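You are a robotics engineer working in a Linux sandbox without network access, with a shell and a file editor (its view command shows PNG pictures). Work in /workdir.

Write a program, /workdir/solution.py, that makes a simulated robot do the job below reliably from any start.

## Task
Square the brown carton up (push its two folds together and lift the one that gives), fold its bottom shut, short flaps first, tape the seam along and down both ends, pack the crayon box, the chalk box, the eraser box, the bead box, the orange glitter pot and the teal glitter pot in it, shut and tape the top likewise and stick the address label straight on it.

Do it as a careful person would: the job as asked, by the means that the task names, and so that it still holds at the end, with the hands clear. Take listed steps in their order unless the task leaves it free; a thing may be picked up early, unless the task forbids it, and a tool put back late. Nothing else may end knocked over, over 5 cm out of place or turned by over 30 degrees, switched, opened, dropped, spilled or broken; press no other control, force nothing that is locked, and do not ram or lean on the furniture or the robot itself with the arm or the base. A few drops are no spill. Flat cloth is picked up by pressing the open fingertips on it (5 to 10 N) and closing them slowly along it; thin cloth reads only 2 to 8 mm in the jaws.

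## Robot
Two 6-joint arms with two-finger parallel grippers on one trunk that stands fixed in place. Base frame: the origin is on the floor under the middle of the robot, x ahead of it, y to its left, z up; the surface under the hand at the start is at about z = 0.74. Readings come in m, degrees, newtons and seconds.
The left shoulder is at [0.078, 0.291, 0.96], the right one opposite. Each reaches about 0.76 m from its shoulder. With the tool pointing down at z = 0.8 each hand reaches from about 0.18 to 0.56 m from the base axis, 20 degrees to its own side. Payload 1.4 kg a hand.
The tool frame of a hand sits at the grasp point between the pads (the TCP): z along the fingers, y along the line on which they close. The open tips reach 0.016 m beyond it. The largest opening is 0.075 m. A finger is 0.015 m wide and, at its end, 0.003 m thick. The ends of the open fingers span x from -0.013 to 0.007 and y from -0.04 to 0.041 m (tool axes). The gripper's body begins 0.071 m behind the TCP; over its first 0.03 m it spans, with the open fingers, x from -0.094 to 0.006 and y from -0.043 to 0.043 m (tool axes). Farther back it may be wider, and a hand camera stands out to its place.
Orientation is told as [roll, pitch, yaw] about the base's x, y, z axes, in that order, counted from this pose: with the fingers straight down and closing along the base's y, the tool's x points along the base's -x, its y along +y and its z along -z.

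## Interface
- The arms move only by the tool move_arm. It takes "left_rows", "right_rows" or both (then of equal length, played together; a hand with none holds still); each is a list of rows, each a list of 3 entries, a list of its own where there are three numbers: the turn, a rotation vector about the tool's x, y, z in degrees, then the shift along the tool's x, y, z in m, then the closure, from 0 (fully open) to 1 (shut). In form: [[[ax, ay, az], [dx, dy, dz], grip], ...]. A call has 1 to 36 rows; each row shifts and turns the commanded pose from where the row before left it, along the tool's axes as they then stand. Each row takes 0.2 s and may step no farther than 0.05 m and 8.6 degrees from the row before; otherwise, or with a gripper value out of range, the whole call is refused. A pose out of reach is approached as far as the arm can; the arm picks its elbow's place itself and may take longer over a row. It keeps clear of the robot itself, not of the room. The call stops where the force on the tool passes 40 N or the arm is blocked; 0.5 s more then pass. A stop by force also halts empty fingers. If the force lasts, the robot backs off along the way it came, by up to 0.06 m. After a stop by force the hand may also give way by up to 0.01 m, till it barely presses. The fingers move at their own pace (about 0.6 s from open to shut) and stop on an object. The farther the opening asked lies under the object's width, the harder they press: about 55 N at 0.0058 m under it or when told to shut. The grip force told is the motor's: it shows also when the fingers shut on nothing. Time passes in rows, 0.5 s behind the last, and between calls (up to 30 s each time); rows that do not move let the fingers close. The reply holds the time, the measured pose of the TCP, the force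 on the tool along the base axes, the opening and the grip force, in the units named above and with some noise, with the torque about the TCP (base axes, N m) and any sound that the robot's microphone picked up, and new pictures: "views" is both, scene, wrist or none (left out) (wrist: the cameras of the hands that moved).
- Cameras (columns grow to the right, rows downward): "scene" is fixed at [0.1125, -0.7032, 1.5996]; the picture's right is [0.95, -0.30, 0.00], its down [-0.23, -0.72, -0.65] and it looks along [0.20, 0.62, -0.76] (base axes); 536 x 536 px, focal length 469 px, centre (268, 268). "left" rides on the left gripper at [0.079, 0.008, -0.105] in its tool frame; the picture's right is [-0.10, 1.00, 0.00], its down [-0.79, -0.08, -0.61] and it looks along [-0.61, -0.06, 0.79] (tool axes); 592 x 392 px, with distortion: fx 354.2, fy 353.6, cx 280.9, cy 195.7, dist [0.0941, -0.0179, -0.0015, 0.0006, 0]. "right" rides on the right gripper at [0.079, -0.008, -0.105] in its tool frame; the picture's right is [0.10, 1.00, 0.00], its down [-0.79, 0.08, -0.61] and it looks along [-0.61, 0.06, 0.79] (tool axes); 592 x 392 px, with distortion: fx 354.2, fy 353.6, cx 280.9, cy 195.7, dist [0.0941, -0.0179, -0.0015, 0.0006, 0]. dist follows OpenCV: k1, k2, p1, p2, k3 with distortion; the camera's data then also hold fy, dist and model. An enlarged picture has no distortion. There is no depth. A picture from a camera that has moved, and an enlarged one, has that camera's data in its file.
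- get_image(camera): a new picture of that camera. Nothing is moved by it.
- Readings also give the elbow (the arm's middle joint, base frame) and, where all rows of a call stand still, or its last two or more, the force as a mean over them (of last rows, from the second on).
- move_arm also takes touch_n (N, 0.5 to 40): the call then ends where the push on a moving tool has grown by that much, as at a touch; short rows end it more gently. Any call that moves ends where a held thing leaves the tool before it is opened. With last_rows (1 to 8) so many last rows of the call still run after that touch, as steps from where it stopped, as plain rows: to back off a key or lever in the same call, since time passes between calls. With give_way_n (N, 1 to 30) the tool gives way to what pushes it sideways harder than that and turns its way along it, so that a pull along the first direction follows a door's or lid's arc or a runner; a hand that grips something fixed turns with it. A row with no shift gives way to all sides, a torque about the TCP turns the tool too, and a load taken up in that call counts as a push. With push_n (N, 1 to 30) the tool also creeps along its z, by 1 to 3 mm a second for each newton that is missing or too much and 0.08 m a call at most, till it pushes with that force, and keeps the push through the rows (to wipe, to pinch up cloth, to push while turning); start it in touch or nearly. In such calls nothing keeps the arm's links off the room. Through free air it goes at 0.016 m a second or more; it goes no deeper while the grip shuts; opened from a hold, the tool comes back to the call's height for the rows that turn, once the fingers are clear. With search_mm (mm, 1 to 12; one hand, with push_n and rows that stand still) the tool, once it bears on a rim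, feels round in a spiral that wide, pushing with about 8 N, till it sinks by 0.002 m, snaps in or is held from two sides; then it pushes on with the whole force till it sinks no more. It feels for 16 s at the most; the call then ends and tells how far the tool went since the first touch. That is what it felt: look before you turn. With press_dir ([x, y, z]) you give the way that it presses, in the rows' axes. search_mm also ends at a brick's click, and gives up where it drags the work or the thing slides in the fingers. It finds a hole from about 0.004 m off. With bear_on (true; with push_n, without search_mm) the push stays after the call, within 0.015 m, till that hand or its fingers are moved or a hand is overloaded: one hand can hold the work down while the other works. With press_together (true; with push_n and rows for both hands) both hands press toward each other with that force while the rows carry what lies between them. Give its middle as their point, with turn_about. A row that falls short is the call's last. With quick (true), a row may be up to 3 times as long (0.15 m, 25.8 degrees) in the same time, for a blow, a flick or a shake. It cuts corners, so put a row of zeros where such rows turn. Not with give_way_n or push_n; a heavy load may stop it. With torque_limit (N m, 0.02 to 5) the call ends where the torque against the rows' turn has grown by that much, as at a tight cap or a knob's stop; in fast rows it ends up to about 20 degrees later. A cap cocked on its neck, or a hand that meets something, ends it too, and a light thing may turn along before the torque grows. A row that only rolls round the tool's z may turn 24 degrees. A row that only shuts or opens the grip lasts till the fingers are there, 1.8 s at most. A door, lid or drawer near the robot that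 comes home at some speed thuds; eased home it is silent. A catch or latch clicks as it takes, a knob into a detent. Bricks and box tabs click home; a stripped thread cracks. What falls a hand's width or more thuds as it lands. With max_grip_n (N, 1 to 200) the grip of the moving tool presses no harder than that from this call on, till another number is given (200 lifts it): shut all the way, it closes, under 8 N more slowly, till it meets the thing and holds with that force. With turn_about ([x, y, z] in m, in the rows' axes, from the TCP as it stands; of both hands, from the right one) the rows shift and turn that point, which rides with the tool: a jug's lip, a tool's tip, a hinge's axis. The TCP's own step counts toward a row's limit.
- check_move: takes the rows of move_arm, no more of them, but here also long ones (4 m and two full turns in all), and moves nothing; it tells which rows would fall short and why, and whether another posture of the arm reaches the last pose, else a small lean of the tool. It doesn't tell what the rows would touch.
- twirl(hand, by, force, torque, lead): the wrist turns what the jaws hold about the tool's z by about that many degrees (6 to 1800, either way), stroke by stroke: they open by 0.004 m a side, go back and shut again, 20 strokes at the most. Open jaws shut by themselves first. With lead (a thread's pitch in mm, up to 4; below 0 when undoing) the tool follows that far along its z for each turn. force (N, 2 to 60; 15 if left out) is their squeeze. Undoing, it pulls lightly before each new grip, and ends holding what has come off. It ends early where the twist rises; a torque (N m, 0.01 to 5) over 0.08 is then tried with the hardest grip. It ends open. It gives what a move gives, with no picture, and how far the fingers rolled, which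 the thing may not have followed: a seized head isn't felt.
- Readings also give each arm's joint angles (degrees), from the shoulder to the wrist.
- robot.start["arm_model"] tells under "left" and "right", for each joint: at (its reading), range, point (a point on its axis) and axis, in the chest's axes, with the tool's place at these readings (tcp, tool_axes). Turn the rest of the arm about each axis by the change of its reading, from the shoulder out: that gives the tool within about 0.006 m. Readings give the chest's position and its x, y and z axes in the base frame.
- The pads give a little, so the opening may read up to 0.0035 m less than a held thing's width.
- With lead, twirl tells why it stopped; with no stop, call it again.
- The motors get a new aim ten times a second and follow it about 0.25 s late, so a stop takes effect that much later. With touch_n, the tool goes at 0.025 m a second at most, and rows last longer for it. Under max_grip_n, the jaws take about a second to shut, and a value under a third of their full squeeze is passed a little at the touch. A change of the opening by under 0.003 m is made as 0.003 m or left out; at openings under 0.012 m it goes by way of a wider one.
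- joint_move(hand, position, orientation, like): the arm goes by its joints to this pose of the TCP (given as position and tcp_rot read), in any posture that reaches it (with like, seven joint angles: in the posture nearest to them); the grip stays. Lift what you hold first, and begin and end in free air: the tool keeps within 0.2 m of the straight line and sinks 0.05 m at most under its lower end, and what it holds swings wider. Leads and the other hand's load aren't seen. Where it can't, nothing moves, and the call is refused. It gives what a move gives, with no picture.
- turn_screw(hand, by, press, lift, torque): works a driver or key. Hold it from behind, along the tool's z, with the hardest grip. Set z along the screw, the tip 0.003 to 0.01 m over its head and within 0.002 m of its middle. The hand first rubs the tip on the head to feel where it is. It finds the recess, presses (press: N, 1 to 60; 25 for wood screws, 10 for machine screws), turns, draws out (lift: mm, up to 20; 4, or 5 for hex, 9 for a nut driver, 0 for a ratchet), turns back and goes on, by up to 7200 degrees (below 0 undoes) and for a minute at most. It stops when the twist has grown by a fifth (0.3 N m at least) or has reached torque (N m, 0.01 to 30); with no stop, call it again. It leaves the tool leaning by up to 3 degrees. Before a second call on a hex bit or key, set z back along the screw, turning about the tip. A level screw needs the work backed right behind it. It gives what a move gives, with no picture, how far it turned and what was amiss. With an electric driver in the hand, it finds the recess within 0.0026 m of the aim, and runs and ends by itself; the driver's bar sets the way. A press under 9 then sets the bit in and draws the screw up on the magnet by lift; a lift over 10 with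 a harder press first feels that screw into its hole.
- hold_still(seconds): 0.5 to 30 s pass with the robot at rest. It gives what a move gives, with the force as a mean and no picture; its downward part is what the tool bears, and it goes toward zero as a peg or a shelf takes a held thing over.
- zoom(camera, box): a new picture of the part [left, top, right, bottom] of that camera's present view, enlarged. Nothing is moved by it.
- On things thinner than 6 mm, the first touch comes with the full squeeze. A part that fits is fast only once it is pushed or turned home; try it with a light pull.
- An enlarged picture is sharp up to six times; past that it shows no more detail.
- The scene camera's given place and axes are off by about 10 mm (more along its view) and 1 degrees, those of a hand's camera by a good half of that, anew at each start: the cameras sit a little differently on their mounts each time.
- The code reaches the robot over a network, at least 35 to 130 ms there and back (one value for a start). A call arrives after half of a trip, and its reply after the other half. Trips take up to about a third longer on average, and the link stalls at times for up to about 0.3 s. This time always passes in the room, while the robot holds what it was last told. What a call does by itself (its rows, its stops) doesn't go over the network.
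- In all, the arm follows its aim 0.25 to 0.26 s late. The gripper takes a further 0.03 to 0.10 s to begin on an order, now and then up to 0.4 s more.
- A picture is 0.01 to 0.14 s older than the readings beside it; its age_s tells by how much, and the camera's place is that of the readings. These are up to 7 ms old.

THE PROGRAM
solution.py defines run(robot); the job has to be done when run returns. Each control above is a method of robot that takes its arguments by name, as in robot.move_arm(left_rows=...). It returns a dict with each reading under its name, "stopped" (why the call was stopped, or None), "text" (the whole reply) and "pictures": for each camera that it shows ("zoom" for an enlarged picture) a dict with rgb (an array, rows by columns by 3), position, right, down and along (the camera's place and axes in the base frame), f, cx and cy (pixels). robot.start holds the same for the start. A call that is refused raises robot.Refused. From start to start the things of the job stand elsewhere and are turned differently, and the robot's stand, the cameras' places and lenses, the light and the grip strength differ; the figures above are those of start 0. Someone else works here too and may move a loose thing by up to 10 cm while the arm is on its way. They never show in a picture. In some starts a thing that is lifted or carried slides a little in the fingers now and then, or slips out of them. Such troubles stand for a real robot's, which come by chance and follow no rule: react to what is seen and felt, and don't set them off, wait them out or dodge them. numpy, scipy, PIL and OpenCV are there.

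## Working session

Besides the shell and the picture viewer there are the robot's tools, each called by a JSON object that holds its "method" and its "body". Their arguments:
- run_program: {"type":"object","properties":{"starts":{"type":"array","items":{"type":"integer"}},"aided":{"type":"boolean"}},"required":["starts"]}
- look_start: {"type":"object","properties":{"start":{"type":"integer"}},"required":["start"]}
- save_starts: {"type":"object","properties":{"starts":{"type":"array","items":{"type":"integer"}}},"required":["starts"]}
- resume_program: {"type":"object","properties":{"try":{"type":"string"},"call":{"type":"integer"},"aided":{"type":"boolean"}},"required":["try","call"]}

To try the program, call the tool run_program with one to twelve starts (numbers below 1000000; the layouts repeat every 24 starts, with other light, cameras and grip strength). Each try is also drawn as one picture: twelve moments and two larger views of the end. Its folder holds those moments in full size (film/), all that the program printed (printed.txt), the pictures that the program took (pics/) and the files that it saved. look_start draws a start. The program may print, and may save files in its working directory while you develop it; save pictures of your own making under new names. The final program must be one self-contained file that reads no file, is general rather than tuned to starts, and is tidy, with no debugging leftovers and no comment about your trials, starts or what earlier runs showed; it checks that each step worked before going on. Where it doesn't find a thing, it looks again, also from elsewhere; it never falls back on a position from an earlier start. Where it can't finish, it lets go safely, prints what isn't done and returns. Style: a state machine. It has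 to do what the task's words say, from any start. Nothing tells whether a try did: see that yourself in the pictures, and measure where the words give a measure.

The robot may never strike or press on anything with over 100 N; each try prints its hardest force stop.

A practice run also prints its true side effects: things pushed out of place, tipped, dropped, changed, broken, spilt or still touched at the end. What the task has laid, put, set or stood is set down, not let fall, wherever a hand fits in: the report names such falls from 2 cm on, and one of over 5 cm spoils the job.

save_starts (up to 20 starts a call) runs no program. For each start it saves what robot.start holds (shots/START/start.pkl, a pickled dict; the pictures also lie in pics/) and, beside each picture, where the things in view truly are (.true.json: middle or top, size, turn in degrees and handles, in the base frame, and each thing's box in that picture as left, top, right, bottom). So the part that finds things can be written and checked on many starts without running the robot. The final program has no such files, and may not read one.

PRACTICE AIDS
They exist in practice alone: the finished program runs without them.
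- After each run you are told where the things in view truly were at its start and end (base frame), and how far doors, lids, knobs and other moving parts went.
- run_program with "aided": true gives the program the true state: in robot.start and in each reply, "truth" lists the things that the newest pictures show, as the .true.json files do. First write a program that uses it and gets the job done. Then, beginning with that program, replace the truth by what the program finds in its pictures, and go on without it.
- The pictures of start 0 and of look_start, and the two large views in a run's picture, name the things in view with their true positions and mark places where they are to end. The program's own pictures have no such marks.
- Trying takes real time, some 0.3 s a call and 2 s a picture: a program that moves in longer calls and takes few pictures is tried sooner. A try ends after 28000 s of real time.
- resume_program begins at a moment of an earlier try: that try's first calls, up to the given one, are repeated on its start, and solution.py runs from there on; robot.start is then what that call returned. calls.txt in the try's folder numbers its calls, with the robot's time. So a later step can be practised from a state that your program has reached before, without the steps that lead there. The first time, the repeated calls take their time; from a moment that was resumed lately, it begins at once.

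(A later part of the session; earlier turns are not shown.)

View /workdir/tmp/z.png

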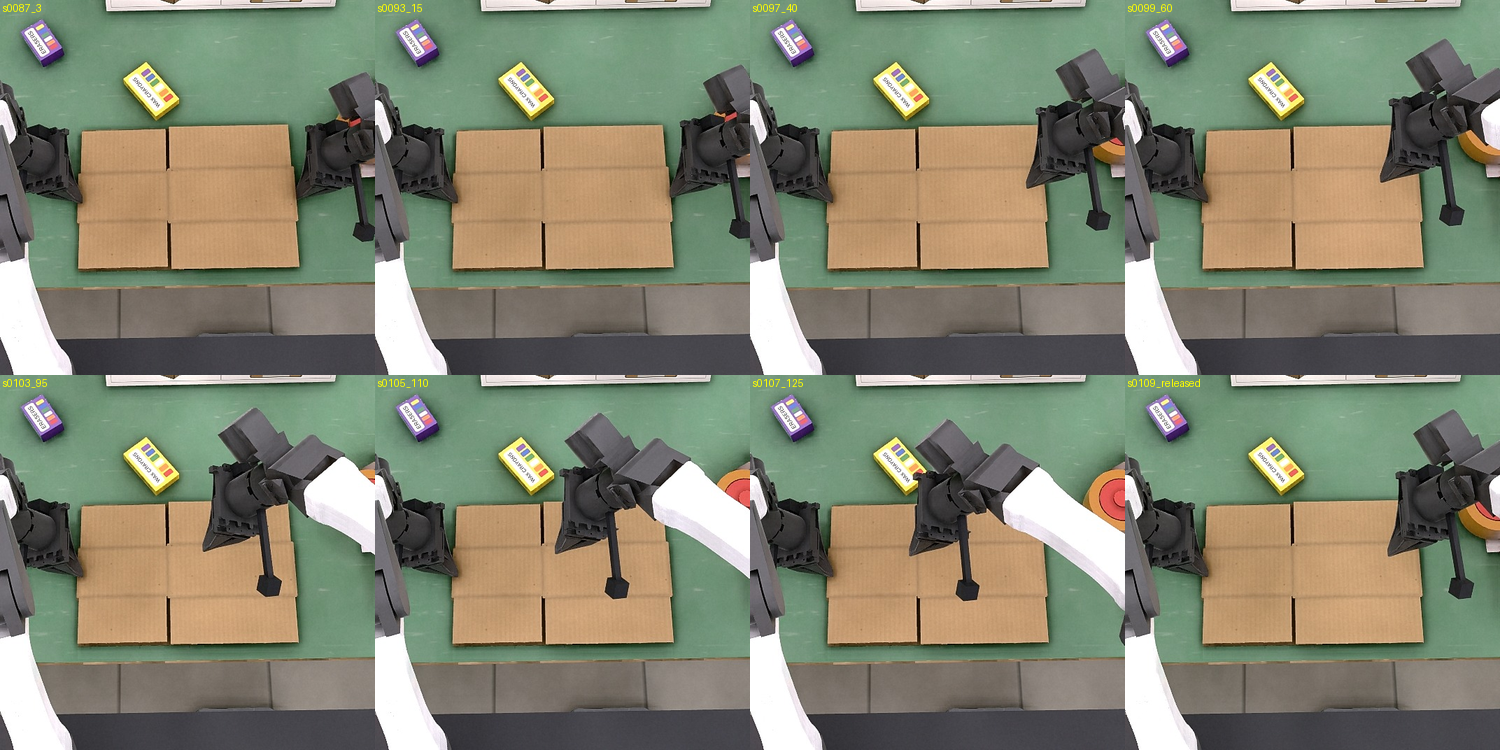

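```bash
cd /workdir; wc -l src/*.py dev/*.py; cat src/a_head.py src/b_arm.py
```

```text
  123 src/a_head.py
  168 src/b_arm.py
  133 src/c_cam.py
  215 src/d_body.py
  171 src/e_flat.py
   47 src/h_job.py
   57 dev/cam.py
   18 dev/col.py
   87 dev/devlib.py
   43 dev/e1.py
   22 dev/e2.py
   23 dev/e3.py
   30 dev/e4.py
   13 dev/e5.py
   16 dev/e6.py
   62 dev/fitcal.py
   50 dev/fitkin.py
    9 dev/fk2.py
   91 dev/kin.py
   13 dev/mont.py
   13 dev/ortho.py
   33 dev/tcal.py
    8 dev/tcal2.py
   15 dev/trk.py
 1460 total
"""Erect, tape, pack, close and label a carton with two soft arms.

The job is a state machine (class Job). The arms first calibrate themselves on the flat carton.
Lengths are in metres, angles in degrees, places in the robot's base frame.
"""
from collections import namedtuple

import cv2
import numpy as np
from scipy import ndimage
from scipy.optimize import least_squares
from scipy.spatial.transform import Rotation

X, Y, Z = np.eye(3)
HANDS = ("left", "right")
SIDE = {"left": 1.0, "right": -1.0}
TABLE = 0.74


class Trouble(Exception):
    """A step did not work and could not be put right."""


# ---------------------------------------------------------------- geometry

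def vec(*numbers):
    return np.array(numbers, float)


def norm(v):
    return float(np.linalg.norm(v))


def unit(v):
    return np.asarray(v, float) / (np.linalg.norm(v) + 1e-12)


def sin(degrees):
    return np.sin(np.radians(degrees))


def cos(degrees):
    return np.cos(np.radians(degrees))


def heading(v):
    return float(np.degrees(np.arctan2(v[1], v[0])))


def wrap(angle, period=360.0):
    return (angle + period / 2) % period - period / 2


def rot(axis, degrees):
    x, y, z = unit(axis)
    cross = np.array([[0, -z, y], [z, 0, -x], [-y, x, 0]])
    return np.eye(3) + sin(degrees) * cross + (1 - cos(degrees)) * cross @ cross


def rotvec(R):
    return np.degrees(Rotation.from_matrix(R).as_rotvec())


def from_rotvec(v):
    return rot(v, norm(v))


def axes(z, x=None, y=None):
    """Right-handed axes from the z axis and a hint for one of the others."""
    z = unit(z)
    y = unit(np.cross(z, x)) if x is not None else unit(np.asarray(y, float) - np.dot(y, z) * z)
    return np.column_stack([np.cross(y, z), y, z])


class Pose(namedtuple("Pose", "p R")):
    """A place and a turn. `a @ b` chains poses, `a @ points` maps points out of the frame."""

    def __matmul__(self, other):
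        if isinstance(other, Pose):
            return Pose(self.p + self.R @ other.p, self.R @ other.R)
        return self.p + np.asarray(other, float) @ self.R.T

    def inverse(self):
        return Pose(-self.R.T @ self.p, self.R.T)

    def local(self, points):
        return (np.asarray(points, float) - self.p) @ self.R

    def shifted(self, by):
        return Pose(self.p + by, self.R)

    def turned(self, R, about):
        return Pose(about + R @ (self.p - about), R @ self.R)

    def toward(self, other, part):
        turn = from_rotvec(part * rotvec(self.R.T @ other.R))
        return Pose(self.p + part * (other.p - self.p), self.R @ turn)

    @property
    def yaw(self):
        return heading(self.R[:, 0])


def level(x, y, z, yaw):
    return Pose(vec(x, y, z), rot(Z, yaw))


Block = namedtuple("Block", "pose half")


def block(frame, low, high):
    """The box between two corners of a frame."""
    low, high = np.asarray(low, float), np.asarray(high, float)
    return Block(Pose(frame @ ((low + high) / 2), frame.R), np.abs(high - low) / 2)


def distance_to(box, points):
    beyond = np.abs(box.pose.local(points)) - box.half
    return np.linalg.norm(np.maximum(beyond, 0), axis=-1) + np.minimum(beyond.max(-1), 0)


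BASE = level(0, 0, 0, 0)


# ---------------------------------------------------------------- the arms

DOWN = np.diag([-1.0, 1.0, -1.0])
TIP = vec(-0.003, 0, 0.016)
WIDEST = 0.075
LIMITS = vec((-148, 173), (-88, 118), (2, 175), (-88, 88), (2, 178), (-118, 118))
FRICTION = vec(0.25, 1.05, 0.9, 1.05, 0.95, 0.9)
WIND_UP = vec(0.2, 0.06, 0.05, 0.09, 0.13, 0.18)

# An arm's errors: joint zeros, shift and tilt of its foot, sag of four joints under their load,
# shift and tilt of its camera. The usual values, and how far they may lie from them.
USUAL_ERRORS = vec(0, 0, .3, 1.2, .8, 0, .006, 0, 0, 0, -.8, 0, .06, .04, .45, .9, 0, 0, 0, 0, 0, 0)
ERROR_SPREAD = vec(.3, .8, .6, 1.5, 1.5, 6, .006, .005, .005, .5, .6, .3, .06, .08, .2, .4,
                   .005, .005, .005, .45, .45, .45)

# Balls that cover the hand, in the tool's axes: x, y, z, radius.
FINGER_BALLS = vec((-.003, .002, .008, .008), (-.008, .006, -.012, .014), (-.02, .012, -.04, .023),
                   (-.02, .014, -.065, .025), (-.07, .012, -.065, .022))
PALM_BALLS = vec(*[(x, y, -.088, .026) for x in (-.016, -.072) for y in (-.026, .026)],
                 (-.044, 0, -.125, .036), (.025, 0, -.115, .012), (.052, 0, -.11, .012),
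                 (.079, 0, -.112, .021))


def chain(hand, q):
    """Tool places, tool axes, points along the links and joint loads for rows of joint angles."""
    s = SIDE[hand]
    q = np.atleast_2d(q)[:, :, None]
    out = cos(q[:, 0]) * X - s * sin(q[:, 0]) * Y
    across = np.cross(Z, out)

    def pitched(angle):
        return cos(angle) * out - sin(angle) * Z, sin(angle) * out + cos(angle) * Z

    shoulder = vec(.06, .3 * s, .96) + .02 * out
    elbow = shoulder + .264 * pitched(q[:, 1])[1]
    ahead, above = pitched(q[:, 1] + q[:, 2] - 90)
    wrist = elbow + .245 * ahead + .06 * above
    link, up = pitched(q[:, 1] + q[:, 2] + q[:, 3] - 90)
    knuckle = wrist + .074 * link
    swing, roll = s * (q[:, 4] - 90), -s * q[:, 5]
    z = cos(swing) * link + sin(swing) * across
    side = cos(swing) * across - sin(swing) * link
    x = sin(roll) * side - cos(roll) * up
    p = knuckle + .1663 * z + .044 * x
    masses = [(1, 1.47, (shoulder + elbow) / 2), (2, .98, (elbow + wrist) / 2),
              (3, .47, .3 * wrist + .7 * knuckle), (4, 1.0, knuckle + .052 * z)]
    joints = [(1, shoulder, across), (2, elbow, across), (3, wrist, across), (4, knuckle, s * up)]
    loads = [sum((np.cross(middle - at, -9.81 * mass * Z) * axis).sum(1)
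                 for link_number, mass, middle in masses if link_number >= number)
             for number, at, axis in joints]
    links = [shoulder, elbow, elbow + .06 * above, wrist, knuckle, knuckle + .055 * up]
    return p, np.stack([x, np.cross(z, x), z], -1), np.stack(links, 1), np.stack(loads, 1)


def joint_angles(hand, pose):
    """The joint angles (elbow up) of a tool pose; beyond reach the elbow leaves its range."""
    s = SIDE[hand]
    x, z = pose.R[:, 0], pose.R[:, 2]
    knuckle = pose.p - .1663 * z - .044 * x - vec(.06, .3 * s, .96)
    pan = heading(knuckle)
    out, across = vec(cos(pan), sin(pan), 0), vec(-sin(pan), cos(pan), 0)
    link = unit(z - (z @ across) * across)
    wrist = knuckle - .074 * link - .02 * out
    upper, fore = .264, np.hypot(.245, .06)
    span = (wrist @ wrist - upper ** 2 - fore ** 2) / (2 * upper * fore)
    bend = np.degrees(np.arccos(np.clip(span, -1, 1)))
    q2 = heading((wrist[2], wrist @ out)) - heading((upper + fore * cos(bend), fore * sin(bend)))
    q3 = bend + heading((.245, .06)) - 100 * max(span - 1, 0)
    q4 = wrap(heading((link @ out, -link[2])) - q2 - q3 + 90)
    q5 = 90 + s * heading((z @ link, z @ across))
    under = np.cross(across, link)
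    q6 = -s * heading((under @ x, np.cross(under, x) @ z))
    return vec(-s * pan, q2, q3, q4, q5, q6)


def room_in_joints(q):
    """Degrees left to the nearest joint stop, to a straight elbow or to a locked wrist."""
    q = np.asarray(q)
    stops = np.minimum(q - LIMITS[:, 0], LIMITS[:, 1] - q).min(-1)
    return np.minimum(stops, np.minimum(q[..., 2] - 24, 78 - np.abs(q[..., 4] - 90)))


def foot_error(hand, errors):
    foot, tilt = vec(.06, .3 * SIDE[hand], .919), from_rotvec(errors[9:12])
    return Pose(foot - tilt @ foot + errors[6:9], tilt)


def joint_errors(hand, q, errors):
    return errors[:6] + np.pad(errors[12:16] * chain(hand, q)[3], ((0, 0), (1, 1)))


def true_chain(hand, q, errors):
    """Where the tool and the links really are at these motor angles."""
    p, R, links, _ = chain(hand, q + joint_errors(hand, q, errors))
    foot = foot_error(hand, errors)
    return foot @ p, foot.R @ R, foot @ links


def read_pose(reply, hand):
    turn = Rotation.from_euler("xyz", reply[hand + "_tcp_rot"], degrees=True).as_matrix()
    return Pose(np.array(reply[hand + "_position"], float), turn @ DOWN)


def tip_at(point, R):
    """The tool pose that puts the middle between the fingertips at a point."""
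    return Pose(np.asarray(point, float) - R @ TIP, R)


class Arm:
    """One arm: its calibration, its last readings and what it was last told."""

    def __init__(self, hand, reply):
        self.hand = hand
        self.errors = USUAL_ERRORS.copy()
        self.sent = read_pose(reply, hand)
        self.q = self.aim = joint_angles(hand, self.sent)
        self.lead = np.zeros(6)
        self.width = reply[hand + "_gripper_width"]
        self.grip = float(np.clip(1 - self.width / WIDEST, 0, 1))
        self.load = np.zeros((0, 4))
        picture = reply["pictures"][hand]
        self.mount = self.sent.inverse() @ Camera(picture).pose

    def read(self, reply):
        self.q = joint_angles(self.hand, read_pose(reply, self.hand))
        self.width = reply[self.hand + "_gripper_width"]

    def pose_at(self, q):
        p, R, _ = true_chain(self.hand, q, self.errors)
        return Pose(p[0], R[0])

    @property
    def strain(self):
        """How far each motor is behind its command."""
        return self.aim + self.lead - self.q

    @property
    def pose(self):
        return self.pose_at(self.q - WIND_UP * self.strain)

    @property
    def aimed(self):
        return self.pose_at(self.aim)

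    @property
    def tip(self):
        return self.pose @ TIP

    def angles(self, pose):
        """The motor angles that really bring the tool to a pose."""
        q = joint_angles(self.hand, foot_error(self.hand, self.errors).inverse() @ pose)
        return q - joint_errors(self.hand, q, self.errors)[0]

    def room(self, *poses):
        return min(float(room_in_joints(self.angles(pose))) for pose in poses)

    def balls(self, q, width=None):
        """Middles (rows by balls by 3) and radii of balls that cover the arm and its load."""
        p, R, links = true_chain(self.hand, q, self.errors)
        finger = FINGER_BALLS + vec(0, (self.width if width is None else width) / 2, 0, 0)
        tool = np.vstack([finger, finger * vec(1, -1, 1, 1), PALM_BALLS, self.load])
        spots = [(0, 1, .5, .05), (0, 1, .8, .05), (1, 2, .3, .06), (2, 3, .25, .04), (2, 3, .5, .04),
                 (2, 3, .75, .04), (2, 3, 1, .045), (3, 4, 1, .038), (4, 5, 1, .04)]
        along = np.stack([links[:, a] + part * (links[:, b] - links[:, a]) for a, b, part, _ in spots], 1)
        middles = np.concatenate([along, p[:, None] + np.einsum("nij,kj->nki", R, tool[:, :3])], 1)
        return middles, np.r_[[spot[3] for spot in spots], tool[:, 3]]
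```

```bash
cd /workdir; cat src/c_cam.py src/d_body.py
```

```text
# ---------------------------------------------------------------- pictures

TABLE_GREEN = vec(115, 150, 122)


class Camera:
    """A picture with the pose and the lens of the camera that took it."""

    def __init__(self, picture):
        self.rgb = np.asarray(picture["rgb"], np.float32)
        turn = np.column_stack([picture["right"], picture["down"], picture["along"]])
        self.pose = Pose(np.array(picture["position"], float), Rotation.from_matrix(turn).as_matrix())
        self.f = vec(picture["f"], picture.get("fy", picture["f"]))
        self.c = vec(picture["cx"], picture["cy"]) - 0.5
        self.dist = np.array(picture.get("dist", np.zeros(5)), float)

    def placed(self, pose):
        other = object.__new__(Camera)
        other.__dict__.update(self.__dict__, pose=pose)
        return other

    def bend(self, n):
        k1, k2, p1, p2, k3 = self.dist
        x, y = n[..., 0], n[..., 1]
        r2 = np.minimum(x * x + y * y, 2.0)
        k = 1 + r2 * (k1 + r2 * (k2 + r2 * k3))
        return np.stack([x * k + 2 * p1 * x * y + p2 * (r2 + 2 * x * x),
                         y * k + p1 * (r2 + 2 * y * y) + 2 * p2 * x * y], -1)

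    def project(self, points):
        local = self.pose.local(points)
        return self.bend(local[..., :2] / np.maximum(local[..., 2:], 1e-3)) * self.f + self.c

    def rays(self, pixels):
        goal = (np.asarray(pixels, float) - self.c) / self.f
        n = goal.copy()
        for _ in range(6):
            n += goal - self.bend(n)
        return np.concatenate([n, np.ones_like(n[..., :1])], -1) @ self.pose.R.T

    def at_height(self, pixels, z):
        d = self.rays(pixels)
        return self.pose.p + d * ((z - self.pose.p[2]) / d[..., 2:])

    def shows(self, pixels, border=2):
        rows, columns = self.rgb.shape[:2]
        u, v = pixels[..., 0], pixels[..., 1]
        return (u > border) & (u < columns - 1 - border) & (v > border) & (v < rows - 1 - border)

    def sample(self, pixels, image=None):
        image = np.asarray(self.rgb if image is None else image, np.float32)
        grid = np.clip(pixels, -1e4, 1e4).astype(np.float32)
        flat = grid.ndim == 2
        grid = grid[None] if flat else grid
        values = cv2.remap(image, grid[..., 0], grid[..., 1], cv2.INTER_LINEAR,
                           borderMode=cv2.BORDER_REPLICATE)
        return values[0] if flat else values

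    def smooth(self, sigma=0.7):
        return cv2.GaussianBlur(self.rgb, (0, 0), sigma)


def hsv(rgb):
    """Hue in degrees, saturation from 0 to 1 and value from 0 to 255."""
    pixels = np.asarray(rgb, np.float32)
    converted = cv2.cvtColor(pixels.reshape(1, -1, 3), cv2.COLOR_RGB2HSV).reshape(pixels.shape)
    return converted[..., 0], converted[..., 1], converted[..., 2]


def coloured(rgb, hues, saturations, values=(0, 999)):
    h, s, v = hsv(rgb)
    return (((h - hues[0]) % 360 <= hues[1] - hues[0]) & (s >= saturations[0]) & (s <= saturations[1])
            & (v >= values[0]) & (v <= values[1]))


def is_table(rgb):
    return coloured(rgb, (100, 170), (.11, .45), (35, 999))


def is_board(rgb):
    return coloured(rgb, (20, 46), (.25, .56), (110, 999))


def colour_gains(rgb):
    """The gains that give the table its usual green, or None where too little of it shows."""
    table = coloured(rgb, (98, 178), (.13, .4), (70, 999))
    return TABLE_GREEN / np.median(rgb[table], 0) if table.mean() > .08 else None


def grid(low, high, step, z):
    """Points on a level plane: rows run along x, columns along y."""
    x, y = np.meshgrid(np.arange(low[0], high[0], step), np.arange(low[1], high[1], step), indexing="ij")
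    return np.stack([x, y, np.full_like(x, z)], -1)


Edges = namedtuple("Edges", "points pixels normals")


def find_edges(camera, points, along, outward, reach, judge):
    """Where a model's edge points really lie in a picture, sought across the edge.

    `judge(inner, near_inner, near_outer, outer)` gets the colours on both sides of each place and
    rates it. Returns which points were found, their pixels and the edges' normals in the picture.
    """
    pixels = camera.project(points)
    tangents = camera.project(points + along * 1e-3) - pixels
    normals = tangents[:, ::-1] * vec(-1, 1) / (np.linalg.norm(tangents, axis=1, keepdims=True) + 1e-9)
    normals *= np.sign(((camera.project(points + outward * 1e-3) - pixels) * normals).sum(1))[:, None]
    offsets = np.arange(-reach - 4, reach + 4.01, 0.5)
    spots = pixels[:, None] + offsets[None, :, None] * normals[:, None]
    colours = camera.sample(spots, camera.smooth())
    rating = judge(colours[:, :-16], colours[:, 7:-9], colours[:, 9:-7], colours[:, 16:])
    rating = np.where(camera.shows(spots[:, 8:-8], 5), rating, 0)
    rows = np.arange(len(points))
    best = rating.argmax(1)
    found = (rating[rows, best] > 0) & (best > 0) & (best < rating.shape[1] - 1)
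    best = np.clip(best, 1, rating.shape[1] - 2)
    a, b, c = (rating[rows, best + k] for k in (-1, 0, 1))
    between = np.clip(.5 * (a - c) / np.minimum(a - 2 * b + c, -1e-6), -.5, .5)
    return found, pixels + (offsets[8:-8][best] + .5 * between)[:, None] * normals, normals


def edge_misfit(camera, edges, frame=BASE):
    return ((camera.project(frame @ edges.points) - edges.pixels) * edges.normals).sum(1)


def strokes(segments):
    """Points, directions and outward directions along segments (start, end, outward, count)."""
    points = np.vstack([np.linspace(a, b, n) for a, b, _, n in segments])
    along = np.vstack([[unit(np.subtract(b, a))] * n for a, b, _, n in segments])
    return points, along, np.vstack([[out] * n for _, _, out, n in segments]).astype(float)


# ---------------------------------------------------------------- moving and looking

STAND = block(BASE, (-.16, -.41, .8), (.125, .41, .905))
MAST = block(BASE, (-.16, -.05, .8), (-.03, .05, 1.7))
CLUTTER = block(BASE, (.15, -1, .5), (1.2, 1, .80))
PARK = {hand: Pose(vec(.24, .56 * SIDE[hand], .95), rot(Z, 40 * SIDE[hand]) @ DOWN) for hand in HANDS}


class Body:
    """Both arms and the cameras, worked in true coordinates."""

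    def __init__(self, robot):
        self.robot = robot
        self.arms = {hand: Arm(hand, robot.start) for hand in HANDS}
        self.left, self.right = self.arms["left"], self.arms["right"]
        self.scene = Camera(robot.start["pictures"]["scene"])
        self.scene.rgb = self.scene.rgb[:, :, :1]
        self.scene_error = BASE
        self.gains = {name: np.ones(3) for name in HANDS + ("scene",)}
        self.obstacles = {"card": block(BASE, (.64, -.4, .7), (1.2, .4, 1.08))}
        self.random = np.random.default_rng(1)
        self.interrupted = None

    def read(self, reply):
        for arm in self.arms.values():
            arm.read(reply)
        return reply

    def other(self, hand):
        return self.right if hand == "left" else self.left

    def play(self, paths, **options):
        """Run rows of (motor angles, grip) for one or both hands; tell whether all of them ran.

        Each joint is told a little more than wanted, to make up for its friction."""
        count = max(len(path) for path in paths.values())
        commands = {hand: [] for hand in paths}
        for hand, path in paths.items():
            arm = self.arms[hand]
            aim, lead = arm.aim, arm.lead
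            for q, grip in list(path) + [path[-1]] * (count - len(path)):
                pushed = np.clip(lead + 4 * (q - aim), np.minimum(lead, -FRICTION), np.maximum(lead, FRICTION))
                aim, lead = q, pushed
                p, R, _, _ = chain(hand, np.clip(aim + lead, LIMITS[:, 0] + .5, LIMITS[:, 1] - .5))
                commands[hand].append((Pose(p[0], R[0]), grip, aim, lead))
        steps = {hand: [] for hand in paths}
        for k in range(count):
            spans = {hand: (commands[hand][k - 1][0] if k else self.arms[hand].sent, commands[hand][k][0])
                     for hand in paths}
            parts = int(max(max(norm(b.p - a.p) / .0495, norm(rotvec(a.R.T @ b.R)) / 8.5)
                            for a, b in spans.values())) + 1
            for hand, (a, b) in spans.items():
                steps[hand] += [(a.toward(b, (n + 1) / parts),) + commands[hand][k][1:] for n in range(parts)]
        for first in range(0, len(next(iter(steps.values()))), 36):
            if not self.send({hand: rows[first:first + 36] for hand, rows in steps.items()}, options):
                return False
        return True

    def send(self, steps, options):
        arguments = dict(options)
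        for hand, rows in steps.items():
            arm = self.arms[hand]
            arguments[hand + "_rows"] = []
            for pose, arm.grip, arm.aim, arm.lead in rows:
                step = arm.sent.inverse() @ pose
                arguments[hand + "_rows"].append([rotvec(step.R).tolist(), step.p.tolist(), float(arm.grip)])
                arm.sent = pose
        reply = self.read(self.robot.move_arm(**arguments))
        self.interrupted = reply["stopped"] or ("out of reach" if "out of reach" in reply["text"] else None)
        if self.interrupted:
            for hand in steps:
                arm = self.arms[hand]
                arm.sent, arm.aim, arm.lead = read_pose(reply, hand), arm.q, np.zeros(6)
        return not self.interrupted

    def move(self, left=None, right=None, speed=.15, spin=35, **options):
        """Take the hands through poses in straight lines, in step with each other.

        An entry is a pose, a grip, or both as a tuple."""
        ways = {hand: way if isinstance(way, list) else [way]
                for hand, way in (("left", left), ("right", right)) if way is not None}
        paths = {hand: [] for hand in ways}
        now = {hand: (self.arms[hand].aimed, self.arms[hand].grip) for hand in ways}
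        for k in range(max(len(way) for way in ways.values())):
            goals = {}
            for hand, way in ways.items():
                entry = way[min(k, len(way) - 1)]
                goals[hand] = ((entry, now[hand][1]) if isinstance(entry, Pose)
                               else entry if isinstance(entry, tuple) else (now[hand][0], entry))
            rows = int(max(max(norm(goals[hand][0].p - now[hand][0].p) / speed,
                               norm(rotvec(now[hand][0].R.T @ goals[hand][0].R)) / spin)
                           for hand in ways) * 5 - 1e-3) + 1
            for hand, (goal, grip) in goals.items():
                paths[hand] += [(self.arms[hand].angles(now[hand][0].toward(goal, (n + 1) / rows)), grip)
                                for n in range(rows)]
            now = goals
        for hand, path in paths.items():
            if room_in_joints([q for q, _ in path]).min() < min(-3, room_in_joints(self.arms[hand].aim) - 1):
                raise Trouble(f"the {hand} arm cannot reach")
        return self.play(paths, **options)

    def settle(self, *hands, within=.0015, tries=3):
        """In free air, work off what friction and load have left of the way."""
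        for _ in range(tries):
            paths = {}
            for arm in (self.arms[hand] for hand in hands):
                pose, aimed = arm.pose, arm.aimed
                if norm(pose.p - aimed.p) + .002 * norm(rotvec(pose.R.T @ aimed.R)) > within + .001:
                    short = arm.aim - arm.q + WIND_UP * arm.strain
                    way = np.sign(short)
                    enough = np.maximum(way * arm.lead + np.abs(short), np.minimum(
                        .85 * FRICTION, way * arm.strain + 1.7 * FRICTION))
                    arm.lead = np.where(np.abs(short) > .12, way * np.minimum(enough, 12), arm.lead)
                    paths[arm.hand] = [(arm.aim, arm.grip)] * 2
            if not paths or not self.play(paths):
                return

    def wait(self, seconds):
        self.read(self.robot.hold_still(seconds=seconds))

    def clearance(self, hand, q, obstacles, others=True):
        """For each row of motor angles, the least distance of the arm and its load from things."""
        middles, radii = self.arms[hand].balls(q)
        gaps = [(distance_to(box, middles) - radii).min(1) for box in obstacles]
        gaps += [(distance_to(box, middles[:, 4:]) - radii[4:]).min(1) for box in (STAND, MAST)]
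        own = np.linalg.norm(middles[:, 9:, None] - middles[:, None, :3], axis=-1)
        gaps.append((own - radii[9:, None] - radii[:3]).min((1, 2)))
        if others:
            theirs, their_radii = self.other(hand).balls(self.other(hand).q)
            apart = np.linalg.norm(middles[:, :, None] - theirs[0], axis=-1)
            gaps.append((apart - radii[:, None] - their_radii).min((1, 2)))
        return np.min(gaps, 0)

    def route(self, hand, goal):
        """Joint angles of a free way to the goal's angles: straight, or by one or two stops."""
        start = self.arms[hand].aim
        obstacles = [CLUTTER, *self.obstacles.values()]
        at_ends = self.clearance(hand, np.array([start, goal]), obstacles) - .004
        room = min(3.0, *room_in_joints([start, goal]))

        def shortfall(stops):
            q = np.vstack([np.linspace(a, b, int(np.abs(b - a).max() / 3) + 2) for a, b in zip(stops, stops[1:])])
            from_ends = np.abs(q[:, None] - np.array([start, goal])).max(-1)
            wanted = np.minimum(.025, (at_ends + .001 * from_ends).min(1))
            return max((wanted - self.clearance(hand, q, obstacles)).max(), .01 * (room - room_in_joints(q).min()))

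        ways = [[start, goal]]
        for k in range(400):
            spread = vec(20, 22, 22, 25, 18, 10) * (.3 + k / 200)
            parts = [self.random.uniform(.15, .85)] if k % 2 else [.15, .85]
            lifted = spread * (self.random.normal(size=6) - vec(0, .7, .2, .3, 0, 0))
            ways.append([start] + [start + part * (goal - start) + lifted
                                   + .4 * spread * self.random.normal(size=6) for part in parts] + [goal])
        ways.sort(key=lambda stops: sum(norm((b - a) * vec(2, 2, 2, 1, 1, .5)) for a, b in zip(stops, stops[1:])))
        least = []
        for stops in ways:
            least.append(shortfall(stops))
            if least[-1] <= 0:
                return stops
        if min(least) > .02:
            raise Trouble(f"no free way for the {hand} arm")
        return ways[int(np.argmin(least))]

    def travel(self, hand, pose, grip=None, pace=1.0, **options):
        """Go to a pose through free air, round whatever is in the way."""
        arm = self.arms[hand]
        goal = arm.angles(pose)
        if room_in_joints(goal) < -3:
            raise Trouble(f"the {hand} arm cannot reach")
        stops = self.route(hand, goal)
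        path = []
        for a, b in zip(stops, stops[1:]):
            p, R, _, _ = chain(hand, np.linspace(a, b, 13))
            shift = np.linalg.norm(np.diff(p, axis=0), axis=1).max()
            turn = max(norm(rotvec(u.T @ v)) for u, v in zip(R, R[1:]))
            rows = int(12 * max(shift / .042, turn / 7.5, np.abs(b - a).max() / 12 / 11) / pace) + 1
            path += [(q, arm.grip if grip is None else grip) for q in np.linspace(a, b, rows + 1)[1:]]
        return self.play({hand: path}, **options)

    def park(self, *hands):
        for hand in hands:
            if norm(self.arms[hand].aimed.p - PARK[hand].p) > .03:
                self.travel(hand, PARK[hand])

    def eye(self, hand):
        """The true pose of a hand's camera in the tool's axes."""
        arm = self.arms[hand]
        return Pose(arm.mount.p + arm.errors[16:19], from_rotvec(arm.errors[19:22]) @ arm.mount.R)

    def look(self, name, around=None, size=.25):
        """A picture, enlarged round a point if one is given, in the table's usual colours."""
        if around is None:
            picture = self.robot.get_image(camera=name)["pictures"][name]
        else:
            seen = self.scene.placed(self.scene_error @ self.scene.pose)
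            rows, columns = seen.rgb.shape[:2]
            half = min(seen.f[0] * size / norm(around - seen.pose.p), rows / 2 - 1)
            u, v = np.clip(seen.project(around), half, vec(columns, rows) - half - 1)
            box = [int(u - half), int(v - half), int(u + half), int(v + half)]
            picture = self.robot.zoom(camera=name, box=box)["pictures"]["zoom"]
        camera = Camera(picture)
        gains = colour_gains(camera.rgb)
        if gains is not None:
            self.gains[name] = gains
        camera.rgb = camera.rgb * self.gains[name].astype(np.float32)
        if name == "scene":
            return camera.placed(self.scene_error @ camera.pose)
        return camera.placed(self.arms[name].pose @ self.eye(name))

    def viewpoint(self, hand, target, distance, R, rise=.15):
        """The tool pose with these axes whose camera has the target over the fingertips."""
        eye = self.eye(hand)
        return Pose(target - R @ (eye @ (distance * unit(vec(0, -rise, 1)))), R)
```

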